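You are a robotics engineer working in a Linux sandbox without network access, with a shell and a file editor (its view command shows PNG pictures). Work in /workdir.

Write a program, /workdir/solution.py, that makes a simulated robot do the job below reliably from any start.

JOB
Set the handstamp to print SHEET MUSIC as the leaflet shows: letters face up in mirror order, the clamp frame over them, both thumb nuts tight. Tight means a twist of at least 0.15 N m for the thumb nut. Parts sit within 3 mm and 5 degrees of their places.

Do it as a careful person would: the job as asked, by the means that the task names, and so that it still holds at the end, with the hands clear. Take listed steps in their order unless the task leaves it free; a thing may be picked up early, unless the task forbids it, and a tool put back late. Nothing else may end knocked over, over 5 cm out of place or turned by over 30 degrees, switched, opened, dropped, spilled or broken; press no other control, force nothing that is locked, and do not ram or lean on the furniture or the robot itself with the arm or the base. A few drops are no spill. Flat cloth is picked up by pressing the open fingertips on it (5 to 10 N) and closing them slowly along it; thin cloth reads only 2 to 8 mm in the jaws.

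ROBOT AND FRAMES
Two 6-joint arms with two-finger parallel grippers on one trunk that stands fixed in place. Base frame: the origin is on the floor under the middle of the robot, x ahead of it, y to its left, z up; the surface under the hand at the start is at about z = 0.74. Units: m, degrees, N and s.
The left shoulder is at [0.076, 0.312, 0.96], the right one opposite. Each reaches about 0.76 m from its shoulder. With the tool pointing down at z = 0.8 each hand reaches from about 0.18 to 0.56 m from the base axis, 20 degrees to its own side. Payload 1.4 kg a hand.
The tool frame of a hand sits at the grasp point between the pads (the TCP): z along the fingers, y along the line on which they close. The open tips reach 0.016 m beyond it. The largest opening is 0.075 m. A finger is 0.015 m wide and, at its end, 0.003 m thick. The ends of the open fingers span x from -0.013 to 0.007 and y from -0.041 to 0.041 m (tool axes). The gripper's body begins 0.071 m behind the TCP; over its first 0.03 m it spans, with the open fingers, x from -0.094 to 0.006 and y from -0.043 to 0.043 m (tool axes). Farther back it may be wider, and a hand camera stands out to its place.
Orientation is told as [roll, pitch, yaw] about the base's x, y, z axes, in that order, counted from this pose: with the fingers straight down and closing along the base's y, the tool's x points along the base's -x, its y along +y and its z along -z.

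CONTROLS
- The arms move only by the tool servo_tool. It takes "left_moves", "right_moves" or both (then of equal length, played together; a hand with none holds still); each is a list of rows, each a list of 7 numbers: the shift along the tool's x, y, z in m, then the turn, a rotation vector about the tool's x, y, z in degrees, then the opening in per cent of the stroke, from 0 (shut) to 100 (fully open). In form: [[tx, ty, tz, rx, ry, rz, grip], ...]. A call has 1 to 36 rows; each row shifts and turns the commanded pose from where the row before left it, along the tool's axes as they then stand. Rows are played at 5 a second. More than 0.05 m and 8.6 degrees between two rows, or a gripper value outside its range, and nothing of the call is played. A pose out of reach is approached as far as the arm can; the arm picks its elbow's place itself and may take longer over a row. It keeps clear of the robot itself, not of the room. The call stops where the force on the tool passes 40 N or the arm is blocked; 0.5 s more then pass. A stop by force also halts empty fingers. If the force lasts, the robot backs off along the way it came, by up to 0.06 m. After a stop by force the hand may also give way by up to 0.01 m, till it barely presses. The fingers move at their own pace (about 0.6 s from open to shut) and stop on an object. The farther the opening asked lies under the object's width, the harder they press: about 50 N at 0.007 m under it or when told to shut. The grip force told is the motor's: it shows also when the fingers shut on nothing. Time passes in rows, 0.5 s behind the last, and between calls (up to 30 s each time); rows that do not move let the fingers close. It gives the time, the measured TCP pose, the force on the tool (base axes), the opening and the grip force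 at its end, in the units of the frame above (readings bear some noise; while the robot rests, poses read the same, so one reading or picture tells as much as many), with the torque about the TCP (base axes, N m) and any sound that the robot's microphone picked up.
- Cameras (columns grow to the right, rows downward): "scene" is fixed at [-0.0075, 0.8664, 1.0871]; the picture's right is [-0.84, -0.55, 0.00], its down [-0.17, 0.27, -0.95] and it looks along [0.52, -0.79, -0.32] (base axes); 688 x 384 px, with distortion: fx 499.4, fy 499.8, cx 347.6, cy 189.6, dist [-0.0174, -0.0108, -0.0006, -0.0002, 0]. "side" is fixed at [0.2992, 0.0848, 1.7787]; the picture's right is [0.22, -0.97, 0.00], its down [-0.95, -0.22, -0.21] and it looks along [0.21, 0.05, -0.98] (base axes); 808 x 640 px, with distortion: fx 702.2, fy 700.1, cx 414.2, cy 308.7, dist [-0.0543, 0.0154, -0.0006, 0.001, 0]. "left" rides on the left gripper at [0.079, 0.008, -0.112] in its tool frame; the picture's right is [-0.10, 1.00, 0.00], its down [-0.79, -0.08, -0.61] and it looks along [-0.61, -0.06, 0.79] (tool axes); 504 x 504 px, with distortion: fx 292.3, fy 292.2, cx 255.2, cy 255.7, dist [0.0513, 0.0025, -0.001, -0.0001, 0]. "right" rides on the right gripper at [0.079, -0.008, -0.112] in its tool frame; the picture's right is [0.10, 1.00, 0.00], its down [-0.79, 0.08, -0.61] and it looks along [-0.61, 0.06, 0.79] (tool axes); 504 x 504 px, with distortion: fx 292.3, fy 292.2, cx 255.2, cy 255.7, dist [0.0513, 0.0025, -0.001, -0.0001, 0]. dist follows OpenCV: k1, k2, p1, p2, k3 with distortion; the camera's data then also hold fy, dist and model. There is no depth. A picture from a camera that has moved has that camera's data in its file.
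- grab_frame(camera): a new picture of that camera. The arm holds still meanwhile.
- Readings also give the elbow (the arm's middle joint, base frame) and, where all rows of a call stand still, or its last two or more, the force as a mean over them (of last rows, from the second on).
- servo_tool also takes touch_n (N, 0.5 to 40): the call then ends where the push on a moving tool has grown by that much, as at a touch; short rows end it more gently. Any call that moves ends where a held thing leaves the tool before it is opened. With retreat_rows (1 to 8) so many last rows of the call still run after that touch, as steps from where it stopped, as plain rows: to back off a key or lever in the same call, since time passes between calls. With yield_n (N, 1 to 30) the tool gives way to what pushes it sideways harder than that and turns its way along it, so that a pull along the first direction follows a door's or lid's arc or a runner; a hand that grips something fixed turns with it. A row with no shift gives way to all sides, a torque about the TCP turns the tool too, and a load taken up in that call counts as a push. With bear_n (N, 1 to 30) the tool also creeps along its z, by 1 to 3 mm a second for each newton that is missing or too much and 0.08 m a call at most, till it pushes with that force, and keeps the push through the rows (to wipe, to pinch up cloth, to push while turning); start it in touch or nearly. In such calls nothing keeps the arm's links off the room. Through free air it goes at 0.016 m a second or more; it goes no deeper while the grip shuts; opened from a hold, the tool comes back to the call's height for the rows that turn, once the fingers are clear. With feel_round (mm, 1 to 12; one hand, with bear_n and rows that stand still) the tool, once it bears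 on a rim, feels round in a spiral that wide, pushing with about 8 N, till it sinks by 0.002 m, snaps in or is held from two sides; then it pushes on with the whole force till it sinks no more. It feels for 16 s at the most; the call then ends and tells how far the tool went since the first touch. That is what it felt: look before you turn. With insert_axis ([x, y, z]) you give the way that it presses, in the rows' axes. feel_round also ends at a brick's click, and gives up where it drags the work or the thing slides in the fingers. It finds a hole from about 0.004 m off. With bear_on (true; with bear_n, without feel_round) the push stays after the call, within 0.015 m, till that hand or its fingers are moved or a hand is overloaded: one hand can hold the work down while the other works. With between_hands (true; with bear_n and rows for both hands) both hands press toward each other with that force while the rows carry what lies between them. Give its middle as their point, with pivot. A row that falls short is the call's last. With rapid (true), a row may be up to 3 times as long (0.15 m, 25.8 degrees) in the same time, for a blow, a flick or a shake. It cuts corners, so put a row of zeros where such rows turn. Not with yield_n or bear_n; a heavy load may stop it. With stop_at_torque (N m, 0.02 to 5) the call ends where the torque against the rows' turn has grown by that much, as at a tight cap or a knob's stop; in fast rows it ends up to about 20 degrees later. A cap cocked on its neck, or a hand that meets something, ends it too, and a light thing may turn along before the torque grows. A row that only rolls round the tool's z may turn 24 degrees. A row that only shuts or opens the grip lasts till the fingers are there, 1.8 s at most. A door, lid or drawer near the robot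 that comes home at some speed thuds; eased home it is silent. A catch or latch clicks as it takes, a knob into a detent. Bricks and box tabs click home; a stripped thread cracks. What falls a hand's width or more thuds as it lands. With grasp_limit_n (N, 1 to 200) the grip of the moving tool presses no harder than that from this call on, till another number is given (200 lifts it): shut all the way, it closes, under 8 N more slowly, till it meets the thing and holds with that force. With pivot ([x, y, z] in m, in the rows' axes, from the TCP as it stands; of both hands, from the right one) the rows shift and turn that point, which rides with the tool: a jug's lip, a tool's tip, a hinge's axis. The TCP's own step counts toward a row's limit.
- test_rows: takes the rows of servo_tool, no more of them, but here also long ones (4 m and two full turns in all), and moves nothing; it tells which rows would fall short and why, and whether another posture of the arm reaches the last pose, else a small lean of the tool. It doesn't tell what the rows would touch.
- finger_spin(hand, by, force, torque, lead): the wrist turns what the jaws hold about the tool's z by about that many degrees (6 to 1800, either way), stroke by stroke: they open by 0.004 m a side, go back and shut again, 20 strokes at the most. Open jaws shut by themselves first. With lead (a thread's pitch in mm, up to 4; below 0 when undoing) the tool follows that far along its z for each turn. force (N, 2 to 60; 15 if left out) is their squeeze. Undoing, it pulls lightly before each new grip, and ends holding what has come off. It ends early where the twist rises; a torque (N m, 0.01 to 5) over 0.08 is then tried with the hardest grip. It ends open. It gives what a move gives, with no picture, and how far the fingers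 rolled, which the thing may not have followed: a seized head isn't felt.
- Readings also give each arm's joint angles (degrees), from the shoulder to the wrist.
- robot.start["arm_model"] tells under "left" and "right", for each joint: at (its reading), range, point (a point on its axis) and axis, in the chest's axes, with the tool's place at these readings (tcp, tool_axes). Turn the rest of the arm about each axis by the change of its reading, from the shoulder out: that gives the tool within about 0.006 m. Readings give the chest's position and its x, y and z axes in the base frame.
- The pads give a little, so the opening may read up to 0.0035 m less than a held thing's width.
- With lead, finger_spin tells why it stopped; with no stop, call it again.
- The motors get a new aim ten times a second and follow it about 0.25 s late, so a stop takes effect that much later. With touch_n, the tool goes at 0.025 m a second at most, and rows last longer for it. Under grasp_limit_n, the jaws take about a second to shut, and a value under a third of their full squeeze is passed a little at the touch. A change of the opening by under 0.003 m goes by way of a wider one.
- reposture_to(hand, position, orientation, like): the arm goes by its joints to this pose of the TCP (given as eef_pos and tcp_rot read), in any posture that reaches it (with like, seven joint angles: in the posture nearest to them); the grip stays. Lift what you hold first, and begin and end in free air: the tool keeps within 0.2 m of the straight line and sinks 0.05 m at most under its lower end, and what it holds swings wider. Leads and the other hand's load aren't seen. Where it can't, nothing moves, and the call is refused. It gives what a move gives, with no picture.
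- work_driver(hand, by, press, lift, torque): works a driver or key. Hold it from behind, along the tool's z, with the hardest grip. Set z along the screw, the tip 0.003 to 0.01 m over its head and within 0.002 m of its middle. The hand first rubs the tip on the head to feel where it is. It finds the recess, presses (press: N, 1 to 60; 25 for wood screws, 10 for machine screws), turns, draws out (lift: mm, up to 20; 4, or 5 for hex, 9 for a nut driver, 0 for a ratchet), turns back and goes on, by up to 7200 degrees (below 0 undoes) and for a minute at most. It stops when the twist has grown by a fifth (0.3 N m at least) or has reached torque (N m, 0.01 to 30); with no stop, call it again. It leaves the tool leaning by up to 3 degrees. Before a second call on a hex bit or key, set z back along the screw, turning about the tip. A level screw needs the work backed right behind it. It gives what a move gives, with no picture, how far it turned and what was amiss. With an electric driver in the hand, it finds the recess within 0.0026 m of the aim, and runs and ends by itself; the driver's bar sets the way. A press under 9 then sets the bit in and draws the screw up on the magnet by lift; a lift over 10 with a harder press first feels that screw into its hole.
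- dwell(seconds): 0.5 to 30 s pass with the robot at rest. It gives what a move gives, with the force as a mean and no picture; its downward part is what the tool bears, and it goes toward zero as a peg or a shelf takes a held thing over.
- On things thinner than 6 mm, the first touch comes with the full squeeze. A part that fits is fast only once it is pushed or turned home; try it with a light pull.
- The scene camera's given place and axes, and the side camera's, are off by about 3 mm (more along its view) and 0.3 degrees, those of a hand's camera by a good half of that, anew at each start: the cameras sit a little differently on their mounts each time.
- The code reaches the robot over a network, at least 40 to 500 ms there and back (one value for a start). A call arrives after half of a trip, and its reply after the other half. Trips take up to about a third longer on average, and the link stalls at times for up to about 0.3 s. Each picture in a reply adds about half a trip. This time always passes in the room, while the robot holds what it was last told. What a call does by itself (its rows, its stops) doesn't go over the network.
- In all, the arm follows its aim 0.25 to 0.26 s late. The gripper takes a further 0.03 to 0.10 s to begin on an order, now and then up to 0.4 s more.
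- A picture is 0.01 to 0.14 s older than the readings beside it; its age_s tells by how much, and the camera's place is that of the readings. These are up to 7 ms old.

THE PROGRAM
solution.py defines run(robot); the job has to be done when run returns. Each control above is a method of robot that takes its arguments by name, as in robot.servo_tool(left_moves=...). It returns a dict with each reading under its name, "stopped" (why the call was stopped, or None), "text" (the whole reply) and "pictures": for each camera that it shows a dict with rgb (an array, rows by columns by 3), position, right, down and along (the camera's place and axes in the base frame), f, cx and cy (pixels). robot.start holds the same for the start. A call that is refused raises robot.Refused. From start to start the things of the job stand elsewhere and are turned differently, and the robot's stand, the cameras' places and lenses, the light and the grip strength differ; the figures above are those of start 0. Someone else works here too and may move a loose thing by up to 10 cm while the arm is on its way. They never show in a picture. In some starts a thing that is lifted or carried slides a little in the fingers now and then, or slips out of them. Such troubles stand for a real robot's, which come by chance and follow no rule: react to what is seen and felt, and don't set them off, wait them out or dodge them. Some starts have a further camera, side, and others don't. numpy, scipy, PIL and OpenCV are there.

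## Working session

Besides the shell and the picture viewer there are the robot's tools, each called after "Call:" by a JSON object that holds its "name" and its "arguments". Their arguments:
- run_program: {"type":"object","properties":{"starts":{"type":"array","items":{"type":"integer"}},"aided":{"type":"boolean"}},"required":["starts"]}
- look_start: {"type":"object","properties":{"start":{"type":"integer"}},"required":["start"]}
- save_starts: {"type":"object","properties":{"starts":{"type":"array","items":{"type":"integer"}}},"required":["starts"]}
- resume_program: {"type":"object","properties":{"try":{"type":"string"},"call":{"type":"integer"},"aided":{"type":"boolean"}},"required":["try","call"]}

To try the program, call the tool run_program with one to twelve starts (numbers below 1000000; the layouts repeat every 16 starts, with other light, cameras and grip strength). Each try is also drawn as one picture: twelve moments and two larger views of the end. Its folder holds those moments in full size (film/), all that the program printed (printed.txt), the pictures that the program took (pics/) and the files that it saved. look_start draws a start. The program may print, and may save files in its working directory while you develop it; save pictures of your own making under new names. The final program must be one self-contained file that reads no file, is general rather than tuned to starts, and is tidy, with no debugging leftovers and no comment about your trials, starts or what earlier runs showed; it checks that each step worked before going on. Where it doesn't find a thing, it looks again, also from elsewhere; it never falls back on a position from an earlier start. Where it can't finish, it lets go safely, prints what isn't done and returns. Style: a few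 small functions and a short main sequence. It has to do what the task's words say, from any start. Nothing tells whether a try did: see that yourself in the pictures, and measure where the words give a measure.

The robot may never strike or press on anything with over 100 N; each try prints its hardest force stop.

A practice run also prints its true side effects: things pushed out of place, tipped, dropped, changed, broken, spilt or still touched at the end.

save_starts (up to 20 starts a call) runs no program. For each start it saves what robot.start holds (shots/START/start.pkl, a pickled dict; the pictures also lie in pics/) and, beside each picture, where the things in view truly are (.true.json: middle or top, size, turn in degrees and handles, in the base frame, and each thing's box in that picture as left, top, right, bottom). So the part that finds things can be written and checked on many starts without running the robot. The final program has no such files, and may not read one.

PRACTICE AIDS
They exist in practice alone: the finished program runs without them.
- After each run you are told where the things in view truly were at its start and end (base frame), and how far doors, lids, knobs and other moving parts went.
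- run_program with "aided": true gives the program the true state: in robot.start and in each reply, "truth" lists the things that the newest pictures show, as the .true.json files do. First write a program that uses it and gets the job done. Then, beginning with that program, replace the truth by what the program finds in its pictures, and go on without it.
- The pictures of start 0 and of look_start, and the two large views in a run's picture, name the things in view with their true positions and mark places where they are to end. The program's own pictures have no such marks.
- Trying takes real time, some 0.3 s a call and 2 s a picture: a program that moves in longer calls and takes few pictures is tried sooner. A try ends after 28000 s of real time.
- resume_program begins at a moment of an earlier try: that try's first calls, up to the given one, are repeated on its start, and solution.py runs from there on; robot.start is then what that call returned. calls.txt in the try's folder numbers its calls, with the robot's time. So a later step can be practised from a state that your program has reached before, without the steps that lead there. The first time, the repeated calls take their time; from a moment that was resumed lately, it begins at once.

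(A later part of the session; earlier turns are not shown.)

```bash
cd /workdir/w; cat src/50_bench.py
```

```text
# ------------------------------------------------------------------------------------------- bench

SAFE_Z = 64                             # the hand travels with its lowest point above this
DOWN = turned(Y, 180)                   # the tool pointing down, its camera towards the robot
WARM = [WOOD, TYPE, BRASS, BROWN]
ON_REST = shifted((102, 0, 17))         # the frame on its wooden rest
RESTING = {BLOCK: [shifted(18 * Z), pose(90 * X, 9 * Z), pose(97.4 * Y, 9.7 * Z)],
           NUT: [shifted(10 * Z), pose(180 * Y, 5 * Z), pose(90 * Y, 12.75 * Z), pose(45 * Y, 11.8 * Z)],
           FRAME: [shifted(3 * Z)], MOUNT: [SAME]}      # how things lie on level ground


@dataclass(eq=False)
class Part:
    shape: Shape
    pose: np.ndarray
    letter: str = None
    done: bool = False

    @property
    def at(self):
        return self.pose[:3, 3]


def upright(place):
    return bool(place[2, 2] > 0.8)


def is_round(shape, place):
    """Whether a thing is the same however it is turned on the ground."""
    return shape is NUT and abs(place[2, 2]) > 0.8


def spins(shape, step):
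    """The turns about its own axis that leave a part as it is."""
    return turned(Z, np.arange(0, 360, step if shape is NUT else 360))


def spun_like(shape, place, other):
    """Of the poses that stand for the same as a part's pose, the one nearest to another."""
    alike = place @ spins(shape, 5)
    return alike[length(twist(alike @ inv(other))[:, :3]).argmin()]


def ground(points, things=()):
    """The height of the table, the board or a large thing's top under each point."""
    height = np.full(len(points), float(TABLE_Z))
    for shape, place in [(BOARD, SAME), *things]:
        if shape not in (BLOCK, NUT):
            body = shape.solids[0]
            over = body.excess(carry(inv(place), points))[:, :2].max(-1) <= 0
            height[over] = np.maximum(height[over], place[2, 3] + body.middle[2] + body.half[2])
    return height


def at_rest(shape, place, things=()):
    """The pose in which a thing comes to lie if it is let go near the ground."""
    rests = RESTING[shape][:1] if upright(place) else RESTING[shape]
    rests = combos(rests, turned(Z, np.arange(0, 360, 5 if shape is NUT else 180)))
    rest = rests[(rests[:, 2, :3] @ place[2, :3]).argmax()]
    (a, b), (c, d) = (place @ inv(rest))[:2, :2]
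    foot = (*place[:2, 3], ground(place[None, :3, 3], things)[0])
    return pose(np.degrees(np.arctan2(c - b, a + d)) * Z, foot) @ rest


def lowest(arm, tools):
    """Height of the lowest point of the hand and of what it holds."""
    points = hand_points(arm.opening)
    if arm.load:
        points = np.vstack([points, carry(arm.in_hand, arm.load.shape.edge[::5])])
    return carry(tools, points)[..., 2].min(-1)


def inside_area(points):
    """How far points keep from what may stand around the work: the leaflet behind, things aside."""
    x, y, z = np.moveaxis(points, -1, 0)
    return np.minimum(222 + 0.4 * np.minimum(z, 250) - x, np.maximum(490 - np.abs(y), z - 135))


def travel(arm, joints):
    """Goes to joint readings on a way that keeps the hand high."""
    for _ in range(3):
        start = arm.joints
        for rise in (0, 4, 8, 14, 22, 32):
            lift = np.array([0, -rise, 0.6 * rise, 0.4 * rise, 0, 0])
            way = [start + lift, joints + lift] * (rise > 0) + [joints]
            tools = arm.tool_at(np.vstack([np.linspace(a, b, 15) for a, b in zip([start] + way, way)]))
            across = tools[15:30] if rise else tools
            if lowest(arm, across).min() > SAFE_Z - 4 and inside_area(carry(tools, hand_points(75))).min() > -10:
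                break
        arm.follow(way)
        arm.rest()
        if arm.short_of(arm.tool_at(joints)) < 12:
            return
    raise Trouble(f"the {arm.name} arm did not get where it was sent")


def park(arm):
    if length(arm.joints - PARKED) > 15:
        travel(arm, PARKED)


PARKED = np.array([-40, 0, 95, 85, 90, -40])
VIEWPOINTS = combos(turned(Z, np.arange(0, 360, 15)), turned(Y, (-50, -40, -30, -20, -10, 0, 10, 20, 30)),
                    turned(X, (-30, -15, 0, 15, 30)), DOWN)


def viewpoints(arm, target, distance):
    """Joint readings from which the tool points at a target, and how far off upright each sight line is."""
    tools = combos(shifted(target), VIEWPOINTS, shifted(-distance * Z))
    joints, room = arm.solve(tools)
    tools, joints = tools[room > 15], joints[room > 15]
    points = carry(tools, hand_points(75)[::3])
    free = (lowest(arm, tools) > SAFE_Z) & (inside_area(points).min(-1) > 10) & (np.abs(joints[:, 4] - 90) < 60)
    return joints[free], angle_between((tools[free] @ arm.camera())[:, :3, 3] - target, Z)


class Bench:
    """What is known of the parts, and the ways of looking that keep it up to date."""

    def __init__(self, robot):
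        self.arms = [Arm(robot, "left"), Arm(robot, "right")]
        self.mount, self.parts, self.lost_at = SAME, [Part(FRAME, ON_REST)], np.zeros(3)
        for arm in self.arms:
            arm.stand = shifted((-500, 0, -747)) @ arm.stand

    def things(self, but=None):
        """(shape, pose) of all that stands on the board or the table."""
        held = [arm.load for arm in self.arms] + [but]
        return [(MOUNT, self.mount), (REST, SAME)] + [(p.shape, p.pose) for p in self.parts if p not in held]

    def loose(self, shape):
        return [part for part in self.parts if part.shape is shape and not part.done]

    def fitted(self, shape, at=None):
        """The parts of a kind that are in place, or only the one at a spot of the mount."""
        return [part for part in self.parts if part.shape is shape and part.done
                and (at is None or length((inv(self.mount) @ part.pose)[:2, 3] - at) < 5)]

    def forget(self, part, near):
        self.parts, self.lost_at = [p for p in self.parts if p is not part], near * (1, 1, 0)

    def move_mount(self, mount):
        mount = at_rest(MOUNT, mount)
        for part in self.parts:
            if part.done:
                part.pose = mount @ inv(self.mount) @ part.pose
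        self.mount = mount

    def nearest_first(self, point):
        return sorted(self.arms, key=lambda arm: length(arm.stand[:3, 3] - point))

    def go(self, arm, joints):
        """Brings one arm to joint readings, with the other out of its way."""
        park(self.arms[arm is self.arms[0]])
        travel(arm, joints)

    def look(self, arm):
        """Takes a picture, and notes in it the mount's pose as this arm reads it now."""
        arm.rest()
        view = View(arm, arm.robot.grab_frame(camera=arm.name)["pictures"][arm.name])
        view.mount, view.registered = self.mount, False
        if len(arm.camera_shifts) < 9 and arm.grip == 75:
            arm.camera_shifts.append(find_fingertips(view))
            view.pose = arm.tool @ arm.camera()
        if arm.load and arm.load.shape is FRAME:
            view.mount = find_type(view, self.mount, [(FRAME, arm.tool @ arm.in_hand)])
        elif arm.sightings:
            self.register(view)
        return view

    def register(self, view):
        """Where the mount or the board shows, the arm learns from it, and a creeping mount is followed."""
        arm, doubt = view.arm, max(1, 5 - len(view.arm.sightings))
        fixed = self.fitted(BLOCK) + self.fitted(FRAME)
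        pieces = [(shape, inv(self.mount) @ place) for shape, place in [(BOARD, SAME)] + [(p.shape, p.pose) for p in fixed]]
        around = [(p.shape, arm.tool @ arm.in_hand if p is arm.load else p.pose) for p in self.parts if p not in fixed]
        fit = fit_mount(view, self.mount, doubt * np.array([0.4, 0.4, 0.5, 2.5, 2.5, 2]), pieces, around + [(REST, SAME)])
        if fit.support > 0.35:
            in_camera = inv(view.pose) @ fit.pose
            arm.learn(view.joints, in_camera @ inv(self.mount), fit.information / 4)
            view.pose = arm.tool @ arm.camera()
            view.mount = view.pose @ in_camera
            view.registered = view.sees(view.project(MOUNT.edge, view.mount)).mean() > 0.4
            if view.registered and fixed:
                self.move_mount(self.mount @ pose(*np.split(0.4 * twist(inv(self.mount) @ view.mount), 2)))

    def look_at(self, arm, target, distance, unlike=(), slant=0):
        """Looks down on a target at about some slant, from near where the arm is or else unlike some joint readings."""
        joints, slants = viewpoints(arm, np.array(target, float), distance)
        if not len(joints):
            return None
        cost = np.abs(slants - slant) + 0.08 * length(joints - arm.joints)
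        if len(unlike):
            cost = np.maximum(np.abs(slants - slant), 35 - slant) - 0.5 * np.minimum(length(joints[:, None] - unlike).min(1), 90)
        self.go(arm, joints[cost.argmin()])
        return self.look(arm)

    def find_mount(self, arm):
        """Looks about for the mount, wherever it stands; gives the view that shows it and its fit."""
        targets = [self.mount[:3, 3] + (x, y, 0) for x in (0, -150, 120) for y in (0, 200 * arm.side, -200 * arm.side)]
        pieces = [(p.shape, inv(self.mount) @ p.pose) for p in self.fitted(BLOCK) + self.fitted(FRAME)]
        for _ in range(14):
            view = self.look_at(arm, targets.pop(0), 220) if targets else None
            spot = view and brown_spot(view)
            if spot is None:
                continue
            fit = fit_mount(view, shifted(spot * (1, 1, 0)), [3, 3, 20, 25, 25, 12], pieces if arm.sightings else [(BOARD, SAME)])
            if fit.support > 0.4 and view.sees(view.project(MOUNT.edge, fit.pose)).mean() > 0.8:
                return view, fit
            targets.insert(0, spot + RANDOM.normal(0, 15, 3) * (1, 1, 0))
        raise Trouble("the mount was not found")

    def check_mount(self, arm):
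        """Makes sure that the mount stands where it did, and finds it anew if not."""
        view = self.look_at(arm, self.mount[:3, 3], 220)
        if not (view and view.registered):
            self.move_mount(self.find_mount(arm)[1].pose)

    def calibrate(self, arm):
        """Ties the bench frame to the mount and looks at it from many postures, so that the arm learns its faults."""
        view, fit = self.find_mount(arm)
        level = pose(twist(fit.pose)[:3] * Z, fit.pose[:3, 3] * (1, 1, 0))
        for other in self.arms:
            other.stand = other.stand if other.sightings else inv(level) @ other.stand
        arm.learn(view.joints, inv(view.pose) @ fit.pose, fit.information / 4)
        for distance in (220, 200, 180, 150, 200, 120, 160, 100, 130):
            self.look_at(arm, (0, 30 * arm.side, MOUNT_Z), distance, [s[0] for s in arm.sightings])
        if len(arm.sightings) < 5:
            raise Trouble(f"the {arm.name} camera did not see the mount often enough")

    def unexplained(self, view, but=None, on_top=False):
        """The colour maps without the warm colours of what is known; on top of the mount only its brown is left out."""
        things = [(STUD, self.mount @ shifted((*at, 0))) for at in STUDS] + self.things(but)[on_top:]
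        colours = view.colours.copy()
        colours[WARM] *= ~np.any([view.outline(shape, place, 3) for shape, place in things if shape is not FRAME], 0)
        colours[BROWN] *= not on_top
        return colours

    def notice(self, view, on_top=False):
        """Forgets loose parts that are gone from their places and adds those that newly show."""
        for part in self.loose(BLOCK) + self.loose(NUT):
            if part is not view.arm.load and view.shows(carry(part.pose, part.shape.edge[::7]), self.things(part)).mean() > 0.9:
                if (view.colours[[WOOD, TYPE, BRASS]].max(0) > 0.5)[view.outline(part.shape, part.pose)].mean() < 0.1:
                    self.forget(part, part.at)
        if not self.loose(FRAME) + self.fitted(FRAME):
            self.parts += fit_frame(view, self.things())
        colours = self.unexplained(view, None, on_top)
        for patch in patches(view, colours[[WOOD, BRASS] if on_top else WARM]):
            for _ in range(4):
                part = fit_loose(view, patch, colours, self.things(), 32 if on_top else 8)
                if part is None or any(length(part.at - other.at) < 16 for other in self.parts):
                    break
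                if part.at[2] > 22 and not on_top:
                    break
                self.parts.append(part)
                identify(view, part)
                rest = ~view.outline(part.shape, part.pose, 3)
                colours, patch = colours * rest, patch & rest

    def refit(self, view, part):
        """Corrects a loose part's pose from a view and reads its letter. Tells whether it is there, or None if hidden."""
        around = self.things(part)
        if view.shows(carry(part.pose, part.shape.edge), around).mean() < (0.25 if part.shape is FRAME else 0.6):
            return None
        starts, colours = [part.pose], self.unexplained(view, part, True)
        if part.shape is NUT and abs(part.pose[2, 2]) < 0.99:       # from afar a standing nut may seem to lean
            starts.append(at_rest(NUT, shifted(part.at), around))
        fit = max((fit_resting(view, part.shape, start, colours, around) for start in starts), key=lambda fit: fit.support)
        if not plausible(view, part.shape, fit):
            return False
        part.pose = spun_like(part.shape, fit.pose, part.pose)
        identify(view, part)
        return True

    def examine(self, part, view=None):
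        """Looks at a part, from several sides if need be, to place and read it; forgets it if it is not there."""
        tried, found = [], False
        for distance in (50, 80, 120):
            for arm in self.nearest_first(part.at):
                view = view or self.look_at(arm, part.at, distance + 1.3 * part.shape.radius, tried)
            if view:
                tried.append(view.joints)
                found |= bool(self.refit(view, part))
                self.notice(view)
            if part not in self.parts or found and (part.letter or part.shape is not BLOCK or not upright(part.pose)):
                return
            view = None
        if not found:
            self.forget(part, part.at)

    def proofread(self, blocks, view=None):
        """Looks at set blocks from several sides; those that do not show as they should count as loose again."""
        tried, least_slant = [], 0 if view else 24          # only a slanted view tells how high a letter stands
        for distance in (110, 140, 90, 170, 120):
            target = np.mean([block.at for block in blocks], 0)
            for arm in self.nearest_first(target):
                view = view or self.look_at(arm, target, distance, tried, 38)
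            if view:
                tried.append(view.joints)
                seen_as = view.mount @ inv(self.mount)
                blocks = [b for b in blocks if not reads_right(view, b.letter, seen_as @ b.pose, least_slant)]
            if not blocks:
                return True
            view = None
        for block in blocks:
            block.done = False
        return False

    def height_of(self, part):
        """How high a part that is in place on the mount truly sits, from slanted views; infinite if it does not show."""
        tried, sizes = [], [2, 2, 0.5, 0.7, 0.7, 5]
        for distance in (110, 140, 90):
            for arm in self.nearest_first(part.at):
                if view := self.look_at(arm, part.at, distance + part.shape.radius / 2, tried, 45):
                    tried.append(view.joints)
                    seen_as = view.mount @ inv(self.mount)
                    around = [(shape, seen_as @ place) for shape, place in self.things(part)]
                    fits = [refine(view, [(part.shape, SAME)], seen_as @ part.pose, spread_of(sizes), rise * np.eye(6)[5], around)
                            for rise in (-0.6, 0, 0.6, 1.2, 2)]
                    best = max(fits, key=lambda fit: fit.support)
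                    if view.registered and best.support > 0.4:
                        return (inv(view.mount) @ best.pose)[2, 3]
                    break
        return np.inf

    def survey(self, centre=(0, 0, 0), enough=lambda: False):
        """Looks over the table, from the centre outward, until all is seen or enough has been found."""
        unseen = grid(np.arange(-270, 211, 40), np.arange(-440, 441, 40), (10.0,))
        midline = np.mean([arm.stand[1, 3] for arm in self.arms])
        for arm in self.nearest_first(centre):
            while not enough() and (own := unseen[arm.side * (unseen[:, 1] - midline) >= 0]).size:
                first = own[length(own - centre).argmin()]
                target = own[length((own - first) * (1.5, 1, 1)) < 200].mean(0) + RANDOM.normal(0, 6, 3) * (1, 1, 0)
                view = self.look_at(arm, target, 200) or self.look_at(arm, target, 280)
                seen = length(unseen - target) < 45
                if view:
                    self.notice(view)
                    seen |= plain_in(view, unseen)
                unseen = unseen[~seen]


def plain_in(view, points):
    """Whether parts at these points would show whole, near enough and from high enough."""
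    rays = view.pose[:3, 3] - points
    around = points[:, None] + 25 * np.vstack([np.eye(3), -np.eye(3)])
    return view.sees(view.project(around)).all(-1) & (length(rays) < 430) & (angle_between(rays, Z) < 48)


def patches(view, colours):
    """Masks of the small patches of these colours that stand free in the picture, within the work's area."""
    warm = (colours.max(0) > 0.3).astype(np.uint8)
    count, labels, stats, middles = cv2.connectedComponentsWithStats(cv2.morphologyEx(warm, cv2.MORPH_CLOSE, np.ones((5, 5))))
    rim = cv2.erode(view.clear, np.ones((5, 5)), borderValue=0) == 0
    for k in np.nonzero(stats[1:, 4] > 40)[0] + 1:
        point = view.point_at(middles[k], 8)
        distance, patch = length(point - view.pose[:3, 3]), labels == k
        small = stats[k, 2:4].max() * distance / view.lens["f"] < 150
        within = distance < 460 and inside_area(point) > -20 and point[0] > view.arm.stand[0, 3] + 110
        if small and within and rim[patch].sum() < np.sqrt(stats[k, 4]):
            yield patch


def identify(view, part):
    """Reads a block's letter, or tells which way up a nut lies, if a face is turned to the camera."""
    slant = angle_between(view.pose[:3, 3] - part.at, part.pose[:3, 2])
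    if part.shape is BLOCK and slant < 62:
        letter, place, sureness = read_letter(view, part.pose)
        if sureness > 0.12:
            part.letter, part.pose = letter, place
    if part.shape is NUT and abs(slant - 90) > 35:
        face_up = part.pose @ turned(Y, 180 * (slant > 90))
        part.pose = face_up @ turned(Y, 180 * shows_hub(view, face_up))


def reads_right(view, letter, place, least_slant):
    """Whether a letter shows at its place, the right way round, in a view that is slanted enough."""
    read, turned_to, sureness = read_letter(view, place)
    slanted = least_slant <= angle_between(view.pose[:3, 3] - place[:3, 3], Z) < 62
    return slanted and read == letter and sureness > 0.08 and np.allclose(turned_to, place)


def plausible(view, shape, fit):
    """Whether enough of a fitted part's edges and colours show."""
    tint = view.match(shape, fit.pose, view.colours) / (view.match(shape, fit.pose, np.ones_like(view.colours)) + 1)
    return fit.support > (0.55 if shape is FRAME else 0.3) and tint > -0.2 and fit.support + tint / 2 > 0.55


def fit_loose(view, patch, colours, around, height):
    """The part, lying in one of its ways, that best explains the thick of a patch at about some height."""
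    depth = cv2.distanceTransform(patch.astype(np.uint8), cv2.DIST_L2, 5)
    point, found = view.point_at(np.unravel_index(depth.argmax(), depth.shape)[::-1], height), []
    if depth.max() * length(point - view.pose[:3, 3]) < 3.5 * view.lens["f"]:
        return None
    brass = float((colours[BRASS][depth > 0.4 * depth.max()] > 0).mean())
    spots = grid(*[np.arange(-16, 17, 4)] * 2, (0,)) + point
    spots[:, 2] = ground(spots, around)
    for shape in [BLOCK] * (brass < 0.6) + [NUT] * (brass > 0.15):
        for rest in RESTING[shape]:
            places = combos(shifted(spots), turned(Z, np.arange(0, 1 if is_round(shape, rest) else 360, 20)), rest)
            best = places[view.match(shape, places, colours).argmax()]
            for turn in (0, 90 if upright(rest) else 180) if shape is BLOCK else range(0, 360, 360 if is_round(shape, rest) else 45):
                fit = fit_resting(view, shape, nudged(best, turn * np.eye(6)[2]), colours, around)
                found.append((view.match(shape, fit.pose, colours), fit, shape))
    most = max(max(area for area, _, _ in found), 1)
    area, fit, shape = max(found, key=lambda f: f[0] / most + f[1].support)
    whole = view.match(shape, fit.pose, np.ones_like(colours))
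    return Part(shape, fit.pose) if area > 0.1 * whole and plausible(view, shape, fit) else None


def fit_resting(view, shape, start, colours, around):
    """Fits a part that rests on the ground; by a step in the ground it may lean."""
    def fit_with(tilt, rise):
        spread = spread_of([tilt, tilt, 0.1 if is_round(shape, start) else 3 if shape is FRAME else 12, 5, 5, rise])
        fits = [refine(view, [(shape, SAME)], start, spread, seek(view, shape, start, spread, colours)[0], around, (3, 2, 1.5, 1.5))]
        if shape is FRAME:      # its grey is much like the table's, so its edges get a try of their own
            fits.append(refine(view, [(shape, SAME)], start, spread, np.zeros(6), around, (8, 6, 4, 3, 2, 1.5, 1.5)))
        return max(fits, key=lambda fit: fit.support)

    heights = ground(carry(start, shape.edge[::9]), around)
    fit = fit_with(5 if shape is NUT and not is_round(shape, start) else 0.7, 2)
    if np.ptp(heights) > 0 or heights.max() > 15:
        leaning = fit_with({BLOCK: 15, NUT: 25, FRAME: 4}[shape], 4)
        fit = leaning if leaning.support > fit.support + 0.05 else fit
    return fit


def fit_frame(view, around):
    """The clamp frame, in a list, if it shows anywhere on the ground: found by its grey and its long edges."""
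    edges = cv2.Canny(np.clip(view.rgb, 0, 255).astype(np.uint8), 30, 70)
    nearness = np.exp(-cv2.distanceTransform(255 - edges, cv2.DIST_L2, 3) / 4) * view.clear
    spots = grid(np.arange(-260, 231, 6), np.arange(-400, 401, 6), (0.0,))
    spots[:, 2] = ground(spots, around) + 3
    spots, top, found = spots[plain_in(view, spots)], FRAME.edge[FRAME.edge[:, 2] == 3][::3], []
    for turn in turned(Z, np.arange(-90, 90, 5)) if len(spots) else []:
        pixels = view.project(carry(turn, top) + spots[:, None]).astype(np.float32)
        scores = cv2.remap(nearness * (view.colours[METAL] > -1), pixels, None, cv2.INTER_LINEAR).mean(1)
        found += [(scores[k], shifted(spots[k]) @ turn) for k in np.argsort(-scores)[:3]]
    fits = [fit_resting(view, FRAME, place, view.colours, around) for _, place in sorted(found, key=lambda f: -f[0])[:6]]
    best = max(fits, key=lambda fit: fit.support, default=None)
    return [Part(FRAME, best.pose)] if best and plausible(view, FRAME, best) else []


def fit_mount(view, start, sizes, pieces, around=()):
    """Fits the mount and the pieces that go with it; in doubt by the outer edges first, since pockets look alike."""
    spread, fits = spread_of(sizes), []
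    for attempt in range(2 if sizes[3] > 3 else 0, 5):
        guess = seek(view, SLAB, start, spread, rounds=10)[0] if attempt > 1 else np.zeros(6)
        if attempt:
            guess = refine(view, [(SLAB, SAME)] + pieces, start, spread, guess, around, (10, 8, 6, 4, 3)).change
        fits.append(refine(view, [(MOUNT, SAME)] + pieces, start, spread, guess, around, (4, 3, 2, 1.5, 1.5)))
        if fits[-1].support > 0.6 or fits[-1].support == 0:
            break
    return max(fits, key=lambda fit: fit.support - 0.004 * length(fit.change) ** 2)


def brown_spot(view):
    """The middle of the largest brown patch within the green board."""
    green = cv2.morphologyEx((view.colours[GREEN] > 0.5).astype(np.uint8), cv2.MORPH_OPEN, np.ones((9, 9)))
    if green.sum() < 2000:
        return None
    board = cv2.fillConvexPoly(np.zeros_like(green), cv2.convexHull(cv2.findNonZero(green)), 1)
    brown = cv2.morphologyEx(board * (view.colours[BROWN] > 0), cv2.MORPH_OPEN, np.ones((5, 5)))
    count, _, stats, middles = cv2.connectedComponentsWithStats(brown)
    return view.point_at(middles[1 + stats[1:, 4].argmax()], MOUNT_Z) if count > 1 else None
```

```bash
cd /workdir/w; cat src/70_handling.py
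```

```text
# ---------------------------------------------------------------------------------------- handling

def above(arm, tool):
    """The tool pose drawn out far enough to travel."""
    rise = raised(tool, 1)[2, 3] - tool[2, 3]
    return raised(tool, max(SAFE_Z - lowest(arm, tool), 35) / rise)


def approach(bench, arm, tool):
    bench.go(arm, arm.solve(above(arm, tool))[0])


def withdraw(arm):
    goal = above(arm, arm.tool)
    arm.move(goal, 12)
    arm.settle(goal, 5)


def descend(arm, tool):
    """Comes down to a tool pose in stages, each of which makes good the lag of the one before."""
    if not (arm.move(raised(tool, 15)) or arm.move(raised(tool, 3), 6)):
        arm.settle(tool, 2)
    if arm.short_of(tool) > 7:
        raise Trouble("the hand did not get down to it")


def holding(arm):
    return 8 < arm.opening < 48


def check_hold(bench, arm, first=False):
    """Looks how the part lies in the fingers; gives the view."""
    shape, view = arm.load.shape, bench.look(arm)
    if not holding(arm):
        raise Trouble("it slipped out of the fingers")
    start, best = arm.tool @ arm.in_hand, None
    spread = spread_of([4, 10, 3, 4, 1, 4] if first else [1, 10, 1, 4, 0.5, 4], arm.tool[:3, :3])
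    for attempt in range(5):
        guess = seek(view, shape, start, spread)[0] if attempt > 1 else np.zeros(6)
        fit = refine(view, [(shape, SAME)], start, spread, guess, bench.things(), (8, 6) * (attempt == 1) + (4, 3, 2, 1.5))
        best = fit if best is None or fit.support > best.support else best
        if best.support > 0.75 or attempt > 1 and best.support > 0.6:
            break
    if best.support < 0.3 or abs(arm.opening - GRASPS[shape].width) > 4:
        raise Trouble("it does not lie well in the fingers")
    arm.in_hand = inv(arm.tool) @ best.pose
    return view


def take(bench, arm, part, tool, opening):
    """Closes the fingers on a part, after a last look at it, and lifts it."""
    planned, letter = part.pose, part.letter
    approach(bench, arm, tool)
    view = bench.look(arm)
    if bench.refit(view, part) is False:
        bench.examine(part, view)
        raise Trouble("it does not lie where it did")
    bench.notice(view)
    turn, shift = twist(part.pose @ inv(planned))[:3], part.at - planned[:3, 3]
    tool = shifted(shift) @ about(planned[:3, 3], pose(turn * Z * (not is_round(part.shape, planned))))[0] @ tool
    changed = length(turn) > 15 or length(shift) > 12 or part.letter != letter
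    if changed or part not in bench.parts or arm.solve(tool)[1] < -6:
        raise Trouble("it lies otherwise than it did")
    arm.grip = opening
    descend(arm, tool)
    arm.open_to(0, grasp_limit_n=200)
    arm.load, arm.in_hand = part, inv(arm.tool) @ part.pose
    withdraw(arm)
    if not holding(arm):
        raise Trouble("the fingers did not get hold of it")


def release(arm):
    """Opens the fingers a little and draws them off."""
    arm.load = None
    arm.open_to(arm.opening + GAP)
    withdraw(arm)
    arm.open_to(75)


def set_down(bench, arm, place):
    """Sets the held part on the ground, lets go and looks how it has come to lie."""
    part, tool = arm.load, place @ inv(arm.in_hand)
    approach(bench, arm, tool)
    arm.move(raised(tool, 12))
    arm.push([(tool, -force * Z) for force in (0, 0.7, 1.5, 1.5, 0.3)], arm.in_hand[:3, 3])
    if not holding(arm):
        raise Trouble("it slipped out of the fingers")
    if (arm.tool @ arm.in_hand)[2, 3] > place[2, 3] + 12:
        raise Trouble("the hand did not get down to the table")
    part.pose = at_rest(part.shape, place, [(REST, SAME)])
    arm.mishaps.append(arm.joints)
    release(arm)
    bench.examine(part, bench.look(arm))


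def set_aside(bench, arm):
    """Sets the held part down at a free spot, the same way up as it was picked, and leaning if the hand needs that."""
    part, leans = arm.load, np.arange(-40, 41, 8)
    places = free_places(bench, part)
    if part.shape is not FRAME:
        places = combos(free_spots(bench, part), turned(Z, np.arange(0, 360, 15)), at_rest(part.shape, shifted(-part.at) @ part.pose))
    leaning = tipped(part.shape, places, np.outer(leans, arm.in_hand[1, :3]))
    for slack in (0, 4, 12):
        cost = effort(arm, leaning @ inv(arm.in_hand), [arm.opening + GAP], bench.things(), slack) + (leans / 6) ** 2
        if cost.min() < NEVER:
            return set_down(bench, arm, leaning.reshape(-1, 4, 4)[cost.argmin()])
    set_down(bench, arm, part.pose)


def fetch(bench, part):
    """Brings a part to a free spot that lies too far off, or too cramped, for a proper grasp."""
    opening = 44 if part.shape is NUT or upright(part.pose) else 58
    merit, arm, tool = max((long_reach(bench, arm, part, opening) for arm in bench.arms), key=lambda option: option[0])
    if merit < -8 or part.shape is FRAME:
        bench.examine(part)
        raise Trouble("it is out of reach")
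    take(bench, arm, part, tool, opening)
    set_aside(bench, arm)


def advance(bench, part, goals=NO_GOALS, finish=None):
    """Brings a part one stage on: nearer, to a better grasp, or to a goal, where finish puts it."""
    route = Route(bench, part, goals)
    if not (first := route.first_pick()):
        return fetch(bench, part)
    arm, tool, grasp = first
    take(bench, arm, part, tool, GRASPS[part.shape].width + GAP)
    miss = carry(spun_like(part.shape, arm.in_hand, inv(grasp)) @ grasp, [TIP])[0] - TIP
    arm.in_hand = shifted(miss * (1, 0, 1)) @ inv(grasp)        # the pads square the part up and centre it
    check_hold(bench, arm, first=True)
    place, final = route.next_place(arm)
    (finish if final else set_down)(bench, arm, place)


def recover(bench):
    """Frees the hands after a step that failed."""
    for arm in bench.arms:
        if length(arm.joints - PARKED) > 15:
            arm.mishaps.append(arm.joints)
        if lowest(arm, arm.tool) < SAFE_Z - 15:
            withdraw(arm)
        if arm.load and holding(arm):
            set_aside(bench, arm)
        elif arm.load:
            bench.forget(arm.load, arm.tool[:3, 3])
        arm.load = None
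        if arm.grip < 75:
            arm.open_to(75)


def held_at(arm, place):
    """How far the held part is from a place, by the arm's readings."""
    return (arm.tool @ arm.in_hand)[:3, 3] - place[:3, 3]


# Stages of a block's way into its pocket: its lean, how far back and up it is, and its push sideways (x, y) and down.
TOUCH = [(1.3, 4.5, 12, 0, 0, 0), (1.3, 4.5, 6, 0, 0, 0), (1.3, 4.5, 6, 0, 0, 0.5), (1.3, 4.5, 7, 0, 0, 1.5)]
SLIDES = [[(1.2, 0, up, 0.5, push, down), (1.2, 0, up, push, 0.5, down)]
          for push, down, up in ((2.5, 1.5, 6), (2.5, 1.5, 8), (3, 1.5, 5), (3.5, 1, 9), (3.5, 2, 4))]
PRESS = [(0.6, 0, 2, 1, 1, 3), (0, 0, 0, 0, 0, 5), (0, 0, 0, 0, 0, 5)]
EASE = [(0, 0, 0, 0, 0, 0.7)]


def dip(arm, mount, place, side, stages):
    """Leads the held block through stages of its way into a pocket; tells how far from its place it ends."""
    corner = carry(arm.in_hand @ inv(place), [foot_corner(place, side)])[0]
    arm.push([(mount @ cornered(place, side, *stage[:3]) @ inv(arm.in_hand), mount[:3, :3] * (side, -1, -1) @ stage[3:])
              for stage in stages], corner, 8)
    return held_at(arm, mount @ place)


def seat_block(bench, arm, goal):
    """Dips a corner of the block's foot into the pocket, slides it into the pocket's corner and presses it home."""
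    block, place, side = arm.load, goal[-1], np.sign(goal[0, 0, 2])
    for aside in ((0, 0, 0), (0, 0, 1.5), (-1.5 * side, 1.5, -0.5)):
        approach(bench, arm, bench.mount @ goal[0] @ inv(arm.in_hand))
        view = check_hold(bench, arm)
        mount = shifted(aside) @ view.mount
        arm.move(mount @ cornered(place, side, 1.3, 4.5, 20) @ inv(arm.in_hand), 10)
        dip(arm, mount, place, side, TOUCH)
        for slide in SLIDES:
            left = [dip(arm, mount, place, side, [stage] * 2) for stage in slide][-1]
            if left[2] < 6 or length(left[:2]) > 14:
                break
        pressed = dip(arm, mount, place, side, PRESS)
        dip(arm, mount, place, side, EASE)
        if holding(arm) and length(pressed[:2]) < 7 and -8 < pressed[2] < 5:
            block.pose, block.done = bench.mount @ place, True
            release(arm)
            return bench.proofread([block], bench.look(arm))
        withdraw(arm)
        if not view.registered:
            bench.check_mount(arm)
    raise Trouble("it did not go into its pocket")


def sink(arm, place, offsets, weight=0):
    """Leads the held part through offsets from a place, pressing down by a weight; tells how high above it ends."""
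    arm.push([(shifted(offset) @ place @ inv(arm.in_hand), -weight * Z) for offset in offsets], TIP, 4)
    return held_at(arm, place)[2]


def shake(height, way):
    return [(way * x, way * y, height) for x, y in ((1, 0), (1, 0), (-1, 0), (-1, 0), (0, 1), (0, 1), (0, -1), (0, -1), (0, 0))]


def lower_frame(arm, goal):
    """Lowers the frame by steps, and shakes it lightly off any ledge; tells whether it is down round the blocks."""
    sink(arm, goal, [(0, 0, 29)])
    for height, passed in ((23, 24.5), (19, 21.5), (13, 15.5), (8, 13)):
        reached = sink(arm, goal, [(0, 0, height)])
        for way in (3, 5, 7):
            if reached > passed:
                reached = sink(arm, goal, shake(height, way))
        if reached > passed + 1.5:
            return False
    sink(arm, goal, [(0, 0, 3)])
    return True


def seat_frame(bench, arm, goal):
    """Brings the frame over the blocks and onto the studs, and lets it go."""
    frame, place = arm.load, shifted((FRAME_Z - goal[-1, 2, 3]) * Z) @ goal[-1]
    approach(bench, arm, bench.mount @ place @ inv(arm.in_hand))
    arm.move(shifted(34 * Z) @ bench.mount @ place @ inv(arm.in_hand), 10)
    for _ in range(4):
        seen = check_hold(bench, arm).mount @ place
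        if lower_frame(arm, seen):
            check_hold(bench, arm)
            if carry(arm.tool @ arm.in_hand, [(0, y, -3) for _, y in STUDS])[:, 2].max() < STUD_Z + 2:
                frame.pose, frame.done = bench.mount @ place, True
                return release(arm)
        sink(arm, seen, [(0, 0, held_at(arm, seen)[2]), (0, 0, 36)])
    raise Trouble("it did not go over the blocks")


def start_nut(bench, arm, goal):
    """Touches the nut to the stud, looks how far off it is and tries anew, until it slides onto the stud's tip."""
    nut, place = arm.load, goal[-1]
    approach(bench, arm, bench.mount @ place @ inv(arm.in_hand))
    arm.move(shifted(24 * Z) @ bench.mount @ place @ inv(arm.in_hand), 10)
    for _ in range(12):
        seen = check_hold(bench, arm).mount @ place
        error = held_at(arm, seen)
        if length(error[:2]) < 2.5 and error[2] < 3.2 - length(error[:2]) / 3:
            nut.pose, nut.done = bench.mount @ place, True
            return release(arm)
        if error[2] < 12:
            arm.move(shifted((12 - error[2]) * Z) @ arm.tool, 5)
            arm.rest()
        for _ in range(3):
            arm.move(shifted(10 * Z) @ seen @ inv(arm.in_hand), 10)
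            if length(held_at(arm, seen)[:2]) < 1:
                break
        sink(arm, seen, [(0, 0, 6)])
        if sink(arm, seen, [(0, 0, 4)] * 2, 0.7) > 2:
            sink(arm, seen, shake(4, 2), 0.7)
        sink(arm, seen, [(0, 0, 2), (0, 0, 0)], 1)
    raise Trouble("it did not go onto its stud")


TWIST = 0.22            # N m beyond the arm's own friction; the job asks for 0.15
CLUTCH = 42             # with this grip, in N, the pads slip on a nut before its thread is strained


def turn_nut(arm, tools, **options):
    """Turns the gripped nut, pressing the mount down so that it stays; gives the twist that the arm reads."""
    stopped = arm.push([(tool, -5 * Z) for tool in tools], TIP, 20, **options)
    return np.inf if stopped else arm.read("moment")[2]


def pull_up(arm, tools, idle):
    """Turns a nut that resists on in small steps; tells whether the twist grew enough."""
    most = 0
    for tool in tools:
        most = max(most, np.nan_to_num(turn_nut(arm, [tool]), posinf=0) - idle)
        if most > 1.5 * TWIST:
            break
    return most > TWIST


def tighten(bench, nut):
    """Runs a nut down stroke by stroke until it is tight."""
    nut.pose = shifted((*nut.at[:2], NUT_Z))
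    arm, stroke = plan_stroke(bench, nut)
    approach(bench, arm, stroke[0])
    back = inv(bench.mount)
    arm.grip, mounts, twists = GRASPS[NUT].width + GAP, [twist(bench.look(arm).mount @ back)], [0.07]
    descend(arm, shifted(mounts[0][3:] * (1, 1, 0)) @ stroke[0])
    for _ in range(900 // len(stroke)):
        mounts.append(twist(bench.look(arm).mount @ back))
        turn, shift = np.split(np.median(mounts[-3:], 0), 2)
        tools = pose(turn * Z, (shift - np.clip(shift, -1, 1)) * (1, 1, 0)) @ stroke
        arm.follow(arm.solve(tools[:1])[0])
        arm.open_to(0, grasp_limit_n=CLUTCH)
        if arm.opening < 18:
            release(arm)
            bench.forget(nut, nut.at)
            raise Trouble("it has come off its stud")
        idle = min(np.median(twists), 0.15)
        if twists[-1] < idle + TWIST / 2:
            twists.append(turn_nut(arm, tools[4::4], stop_at_torque=0.2))
        elif pull_up(arm, tools[1:11], idle):
            release(arm)
            if NUT_Z + 3 < bench.height_of(nut) < np.inf:
                raise Trouble("it resists before it is down on the frame")
            return True
        else:
            twists.append(idle)
        arm.open_to(GRASPS[NUT].width + GAP)
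        reached = length(tools[:, :3, 1] - arm.tool[:3, 1]).argmin()
        arm.follow(arm.solve(tools[:reached + 1:4][::-1])[0])
    release(arm)
    raise Trouble("it does not get tight")
```

```bash
cd /workdir/w; cat src/60_plan.py src/80_job.py
```

```text
# ---------------------------------------------------------------------------------------- planning

TIP = np.array([0, 0, 16])
GAP = 18                                # the open fingers stand this much wider than the part
NEVER = 1e6


def about(point, turns):
    return combos(shifted(point), turns, shifted(-np.asarray(point)))


def clearance(tools, opening, things):
    """The least gap between the hand and the table, the board and the things, for each tool pose."""
    local = hand_points(opening, 4 if things else 99)
    points = carry(tools, local)
    gaps = np.minimum(points[..., 2] - TABLE_Z, inside_area(points) + 15)
    low = points[..., 2] < SAFE_Z
    points, low_gaps = points[low], gaps[low]
    for shape, place in [(BOARD, SAME)] + things:
        shape, inside = SLAB if shape is MOUNT else shape, carry(place, shape.edge)
        near = np.all([(p > a - 12) & (p < b + 12) for p, a, b in zip(points.T, inside.min(0), inside.max(0))], 0)
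        low_gaps[near] = np.minimum(low_gaps[near], shape.distance(carry(inv(place), points[near])))
    gaps[low] = low_gaps
    return (gaps - 0.025 * length(local - TIP)).min(-1)


def raised(tools, way):
    """Tool poses drawn back in the steepest direction in which the fingers slide off a part."""
    across = tools[..., :3, 1]
    return shifted(way * unit(Z - across[..., 2:] * across)) @ tools


def effort(arm, tools, openings, things, slack=0):
    """What it costs to bring the tool to each pose with these openings: more if cramped, slanted, far or unlucky."""
    shape, tools = tools.shape[:-2], tools.reshape(-1, 4, 4)
    cost, slant = np.full(len(tools), NEVER), angle_between(tools[:, :3, 2], -Z)
    index = np.nonzero((slant < 67 + 2 * slack) & (np.abs(tools[:, 2, 1]) < 0.7))[0]
    room, gap = np.minimum(arm.solve(tools[index])[1], arm.solve(raised(tools[index], 50))[1] + 4), NEVER
    index, room = index[room > 6 - slack], room[room > 6 - slack]
    for opening, around in [(max(openings), [])] + [(opening, things) for opening in openings if things]:
        gap = np.minimum(gap, clearance(tools[index], opening, around))
        index, room, gap = (values[gap > 0.7 - slack / 2] for values in (index, room, gap))
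    cost[index] = (slant[index] / 30) ** 2 + 5 / np.clip(gap, 0.5, 8) + 40 / np.minimum(room, 45)
    for joints in arm.mishaps:
        cost[index] += 4 * np.exp(-(length(arm.solve(tools[index])[0] - joints) / 20) ** 2)
    return cost.reshape(shape)


def pinches(at, turns, tilts, depths):
    """Tool poses whose fingertips reach some depths past a point of a part."""
    return combos(shifted(at), turned(Z, turns), turned(Y, tilts), DOWN, shifted(np.outer(depths, Z) - TIP))


class Grasps:
    """The ways to hold a kind of part: tool poses in the part's frame, each with a cost."""

    def __init__(self, shape, width, tools, cost):
        free = shape.distance(carry(tools, hand_points(width + 1))).min(-1) > 0
        self.width, self.tools, self.cost = width, tools[free], np.resize(cost, len(tools))[free]


GRASPS = {BLOCK: Grasps(BLOCK, 18, pinches((0, 0, 8), (0, 90, 180, 270), np.arange(-135, 136, 5), (10, 6, 3)), (0, 0.5, 2)),
          NUT: Grasps(NUT, 25.5, np.vstack([pinches((0, 0, 0), [0], np.arange(-115, 116, 5), (6, 4, 2.5)),
                                            pinches((0, 0, -5), [0], np.arange(120, 241, 5), (7, 5, 3))]), (0, 0.5, 3)),
          FRAME: Grasps(FRAME, 28, np.vstack([pinches((0, y, 0), (90, 270), np.arange(-45, 46, 7.5), (5, 3.5, 2, 0))
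                                              for y in (78, -78)]), (0, 1, 3, 6))}


def pick_options(bench, arm, part):
    """For each grasp, the cheapest tool pose to pick a part up with, and its cost; the closing line may slope a little."""
    grasps, skews = GRASPS[part.shape], np.array([0, 8, -8, 16, -16, 24, -24])
    tools = (part.pose @ spins(part.shape, 15) @ grasps.tools[:, None])[:, :, None]
    across, pinch = tools[..., :3, 1], shifted(carry(tools, [0.6 * TIP])[..., 0, :])
    tools = pinch @ pose(skews[:, None] * unit(np.cross(across, Z))) @ inv(pinch) @ tools
    cost = effort(arm, tools, [grasps.width + GAP], bench.things()) + (skews / 9) ** 2
    tools, cost = tools.reshape(len(tools), -1, 4, 4), cost.reshape(len(tools), -1)
    return tools[np.arange(len(tools)), cost.argmin(1)], cost.min(1) + grasps.cost


def long_reach(bench, arm, part, opening):
    """The tool pose, in any orientation, that best reaches a part, and its merit: below 0 the hand is cramped."""
    low, high = np.array([(-90, 20, -60, 0, 0), (90, 65, 60, 12 * (part.shape is BLOCK and upright(part.pose)), 6)])
    tries = RANDOM.uniform(low, high, (20000, 5))
    for _ in range(5):
        yaw, slant, roll, height, depth = tries.T
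        tools = (shifted(part.at + np.outer(height, Z)) @ turned(Z, yaw) @ turned(Y, -slant) @ DOWN
                 @ turned(Z, roll) @ shifted(np.outer(depth, Z) - TIP))
        room = np.minimum(arm.solve(tools)[1], arm.solve(raised(tools, 50))[1] + 2)
        merit = np.interp(room, (-200, 2, 10, 20), (-1000, 0, 4, 5.5))
        keep = np.argsort(-merit)[:1500]
        askew = 6 * tools[:, 2, 1] ** 2 + 20 * (part.shape is NUT) * (tools[:, :3, 1] @ part.pose[:3, 2]) ** 2
        merit = (merit + np.interp(depth, (0, 4, 6), (-4, 1, 1.5)) - 0.1 * height - askew)[keep]
        merit += np.interp(clearance(tools[keep], opening, bench.things()), (-50, 0, 6), (-100, 0, 6))
        best = keep[np.argsort(-merit)[:30]]
        tries = np.clip(tries[best].repeat(50, 0) + RANDOM.normal(0, (4, 1.5, 4, 1, 1), (1500, 5)), low, high)
    return merit.max(), arm, tools[best[0]]


def free_spots(bench, part):
    """Roomy spots on the ground, well apart, where a part can be set down for a while."""
    spots = grid(np.arange(-230, 131, 20), np.arange(-320, 321, 20), (0.0,))
    spots[:, 2] = ground(spots)
    room = np.min([np.min([s.distance(carry(inv(place), spots + 10 * Z)) for s in shape.solids], 0)
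                   for shape, place in bench.things(part)], 0)
    edge = np.abs(BOARD.solids[0].excess(spots)[:, :2].max(-1))
    reach = np.sort([length((spots - arm.stand[:3, 3])[:, :2]) for arm in bench.arms], 0)
    merit = np.minimum(room, 75) - 0.1 * np.abs(reach[0] - 390) - 0.15 * np.maximum(reach[1] - 480, 0)
    merit[(edge < 22) | (room < 40)], chosen = -NEVER, []
    while len(chosen) < 6 and merit.max() > -NEVER:
        chosen.append(spots[merit.argmax()])
        merit[length(spots - chosen[-1]) < 90] = -NEVER
    if not chosen:
        raise Trouble("there is no free spot on the table")
    return shifted(chosen)


def free_places(bench, part):
    """Poses at the free spots: standing, or lying on the way to that. The frame has its rest."""
    if part.shape is FRAME:
        return ON_REST @ turned(Z, (0, 180))
    rests = RESTING[part.shape][:1]
    if part.shape is BLOCK and not upright(part.pose):
        rests = rests + [at_rest(BLOCK, shifted(-part.at) @ part.pose)]
    if part.shape is NUT and part.pose[2, 2] < 0.5:
        rests = rests + list(RESTING[NUT][2] @ spins(NUT, 180))
    return combos(free_spots(bench, part), turned(Z, np.arange(0, 360, 30)), rests)


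def tipped(shape, places, turns):
    """For each place, the part turned by each rotation vector and set on the ground again."""
    poses, edge = places[:, None] @ pose(turns), np.c_[shape.edge, np.ones(len(shape.edge))].T
    poses[..., 2, 3] += (places[:, None, 2] @ edge).min(-1) - (poses[..., 2, :] @ edge).min(-1)
    return poses


TIPS = {BLOCK: 16 * np.array([X, -X, Y, -Y]), NUT: 14 * np.array([Y, -Y])}      # let go like this, a part rights itself


class Route:
    """The cheapest ways to bring a part to one of its goals, with stops on the table to grasp it anew.

    A goal is a list of poses, in the mount's frame, that the part has to pass; the last is its place.
    Without goals the part only has to come to stand at a free spot.
    """
    STOP = 12

    def __init__(self, bench, part, goals):
        self.bench, self.part, self.goals, self.grasps, self.stops = bench, part, goals, GRASPS[part.shape], None
        self.onward = [self.placing(arm, bench.mount @ goals, self.grasps.tools).min(0, initial=NEVER) for arm in bench.arms]

    def placing(self, arm, goals, grasps, slack=0):
        """The cost for each goal and grasp. A part goes in best upright, sliding where the fingers point or else inward."""
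        tools, opening = goals[:, None] @ grasps[:, None], self.grasps.width + GAP
        if goals.shape[1] == 1:
            return effort(arm, tools, [opening], self.bench.things(self.part), slack)[..., 0]
        lean, pointing = goals[:, :1, 0, 2], tools[..., -1, :3, 2]
        awkward = (80 * np.maximum(-lean * pointing[..., 0], 0) + 1.5 * (lean > 0.01)
                   + (angle_between(pointing, -Z) / (8 if self.part.shape is NUT else 16)) ** 2)
        return effort(arm, tools, [opening, self.grasps.width - 1], self.bench.things(self.part), slack).mean(-1) + awkward

    def allow_stops(self):
        if self.stops is not None:
            return
        places = free_places(self.bench, self.part)
        standing = places[:, 2, 2] > 0.8
        shape, stops, comes_to = self.part.shape, places, np.arange(len(places))
        if not upright(self.part.pose):
            firm = comes_to[standing | (shape is NUT)]
            stops = np.vstack([places, *tipped(shape, places[firm], TIPS[shape])])
            comes_to = np.concatenate([comes_to, firm.repeat(len(TIPS[shape]))])
        self.stops = stops[:, None]
        holds = [self.placing(arm, self.stops, self.grasps.tools) for arm in self.bench.arms]
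        marks = places[:, :3, 2 * (shape is NUT):]
        alike = np.isclose(marks[:, None], marks, atol=0.01).all((2, 3))
        for _ in range(3):
            leave = np.min([(h[:len(places)] + o + self.grasps.cost).min(1) for h, o in zip(holds, self.onward)], 0)
            leave = np.where(alike, leave, NEVER).min(1)
            leave[standing] *= len(self.goals) > 0
            self.from_stop = self.STOP + leave[comes_to] + 2 * (np.arange(len(comes_to)) >= len(places))
            self.onward = [np.minimum(o, (h + self.from_stop[:, None]).min(0)) for h, o in zip(holds, self.onward)]

    def first_pick(self):
        """The arm, the tool pose and the grasp to pick the part up with, if there are any."""
        tools, costs = zip(*[pick_options(self.bench, arm, self.part) for arm in self.bench.arms])
        if np.add(costs, self.onward).min() > self.STOP + 7:
            self.allow_stops()
        total = np.add(costs, self.onward)
        which, grasp = np.unravel_index(total.argmin(), total.shape)
        return total.min() < NEVER / 9 and (self.bench.arms[which], tools[which][grasp], self.grasps.tools[grasp])

    def next_place(self, arm):
        """For the part as it lies in the hand: a goal and True, or else a stop on the table and False."""
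        grasp = inv(arm.in_hand)[None]
        direct = self.placing(arm, self.bench.mount @ self.goals, grasp, 4)[:, 0]
        least = direct.min(initial=NEVER)
        if least > self.STOP:
            self.allow_stops()
            by_stop = self.placing(arm, self.stops, grasp, 4)[:, 0] + np.minimum(self.from_stop, 999)
            if by_stop.min() + 4 < min(least, NEVER / 9):
                return self.stops[by_stop.argmin(), -1], False
        if least > NEVER / 9:
            raise Trouble("there is no place to put it")
        return self.goals[direct.argmin()], True


NO_GOALS = np.zeros((0, 1, 4, 4))


def plan_stroke(bench, nut):
    """The arm, and its tool poses 5 degrees apart, for a long and easy clockwise stroke at a nut."""
    leans = pinches((0, 0, 0), [0], np.arange(-50, 51, 10), [3])
    strokes, options = nut.pose @ turned(Z, np.arange(180, -181, -5)) @ leans[:, None], []
    for arm in bench.arms:
        cost = effort(arm, strokes, [GRASPS[NUT].width + GAP], bench.things(nut))
        for count in range(13, 34, 4):
            means = np.lib.stride_tricks.sliding_window_view(cost, count, 1).mean(-1)
            lean, first = np.unravel_index(means.argmin(), means.shape)
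            options.append((means.min() + 120 / count, arm, strokes[lean, first:first + count]))
    cost, arm, stroke = min(options, key=lambda option: option[0])
    if cost > NEVER / 99:
        raise Trouble("there is no room to turn it")
    return arm, stroke


def foot_corner(place, side):
    """The right corner of a block's foot on the near (-1) or the far (1) side."""
    return place[:3, 3] + (12 * side, -9, -18)


def cornered(place, side, lean, back, up):
    """A block's pose at its pocket: tipped onto a corner of its foot, drawn back from the pocket's corner, and raised."""
    return shifted((-side * back, back, up)) @ about(foot_corner(place, side), pose(lean * np.array([5, 6 * side, 0])))[0] @ place


def pocket_goals(letter, at):
    places = combos(shifted((*at, POCKET_Z + 18)), turned(Z, (0, 180) if letter in SYMMETRIC else (0,)))
    return np.array([[cornered(place, side, 1.2, 4.5, 8), cornered(place, side, 1, 0, 4), place]
                     for place in places for side in (-1, 1)])


# --------------------------------------------------------------------------------------------- job

def persist(bench, what, stage, *details):
    """Repeats the stages of a step, freeing the hands after each that fails, until one tells that the step is done."""
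    failures, tidy = 0, True
    for arm in bench.arms:
        arm.mishaps = []
    for _ in range(40):
        try:
            if not tidy:
                recover(bench)
                tidy = True
            if stage(bench, *details):
                return
        except (Trouble, ValueError) as trouble:
            print(f"{what}: {trouble}")
            failures, tidy = failures + 1, False
            if failures > 12:
                break
    raise Trouble(f"{what} does not succeed")


def search(bench, found):
    """Looks for a missing part: from where it was lost outward, then on the mount, then all over with a fresh mind."""
    bench.survey(bench.lost_at, enough=found)
    tried = []
    for arm in bench.arms * 2:
        if not found() and (view := bench.look_at(arm, bench.mount[:3, 3] + 40 * X, 190, tried, 20)):
            tried.append(view.joints)
            bench.notice(view, on_top=True)
    if not found():
        bench.parts = [part for part in bench.parts if part.done or part.shape is FRAME]
        bench.survey()
    if not found():
        raise Trouble("it is nowhere to be seen")


def strays(bench):
    """Loose blocks and nuts that lie on the mount or on the frame."""
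    return [part for part in bench.loose(BLOCK) + bench.loose(NUT) if ground(part.at[None], bench.things())[0] > 10]


def set_letter(bench, letter, at):
    """One stage towards a letter in its pocket: finding it, standing it up to be read, or carrying it."""
    def candidates():
        blocks = [block for block in bench.loose(BLOCK) if block.letter in (letter, None)]
        return sorted(blocks, key=lambda block: (block.letter == letter, upright(block.pose)))

    if bench.fitted(BLOCK, at):
        return True
    if strays(bench):
        advance(bench, strays(bench)[0])
    elif not candidates():
        search(bench, candidates)
    elif (block := candidates()[-1]).letter:
        advance(bench, block, pocket_goals(letter, at), seat_block)
    elif upright(block.pose):
        bench.examine(block)
        if block.letter is None:
            bench.forget(block, block.at)
    else:
        advance(bench, block)


def correct_type(bench):
    """One stage of proofreading: any letter that is amiss is set anew."""
    return all(set_letter(bench, letter, at) for letter, at in POCKETS) and bench.proofread(bench.fitted(BLOCK))


def put_frame(bench):
    """One stage towards the frame over the letters: finding it, carrying it, or lifting it off a letter that is amiss."""
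    for frame in bench.fitted(FRAME):
        if bench.proofread(bench.fitted(BLOCK)) and bench.height_of(frame) < FRAME_Z + 4:
            return True
        frame.done = False
    if not bench.loose(FRAME):
        return search(bench, lambda: bench.loose(FRAME))
    bench.examine(bench.loose(FRAME)[0])
    for frame in bench.loose(FRAME):
        if len(bench.fitted(BLOCK)) == len(POCKETS):
            advance(bench, frame, np.array([shifted(np.outer((56, 40), Z)) @ turned(Z, turn) for turn in (0, 180)]), seat_frame)
        elif length(frame.at - bench.mount[:3, 3]) < 70:
            advance(bench, frame)
        else:
            correct_type(bench)


def fasten(bench, at):
    """One stage towards a tight nut on a stud: finding it, carrying it, or turning it."""
    stud = np.array([*at, NUT_Z])
    if bench.fitted(NUT, at):
        return tighten(bench, bench.fitted(NUT, at)[0])
    if not bench.loose(NUT):
        return search(bench, lambda: bench.loose(NUT))
    nut = min(bench.loose(NUT), key=lambda part: length(part.at - stud))
    advance(bench, nut, shifted(stud + np.outer((20, 6), Z)) @ spins(NUT, 15)[:, None], start_nut)


def stand_back(bench):
    """Sets down whatever a hand still holds and parks both arms."""
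    for _ in range(3):
        try:
            recover(bench)
            for arm in bench.arms:
                park(arm)
            return
        except Trouble as trouble:
            print(f"clearing the hands: {trouble}")


def run(robot):
    bench = Bench(robot)
    steps = [(f"setting the letter {letter}", set_letter, letter, at) for letter, at in POCKETS]
    steps += [("proofreading", correct_type), ("putting the frame on", put_frame)]
    steps += [(f"fastening the {side} nut", fasten, at) for side, at in zip(("left", "right"), STUDS)]
    try:
        for arm in bench.arms:
            bench.calibrate(arm)
        bench.survey()
        while steps:
            persist(bench, *steps[0])
            steps.pop(0)
    except Trouble as trouble:
        print(f"Stopped: {trouble}. Not done: {', '.join(step[0] for step in steps)}.")
    stand_back(bench)
```

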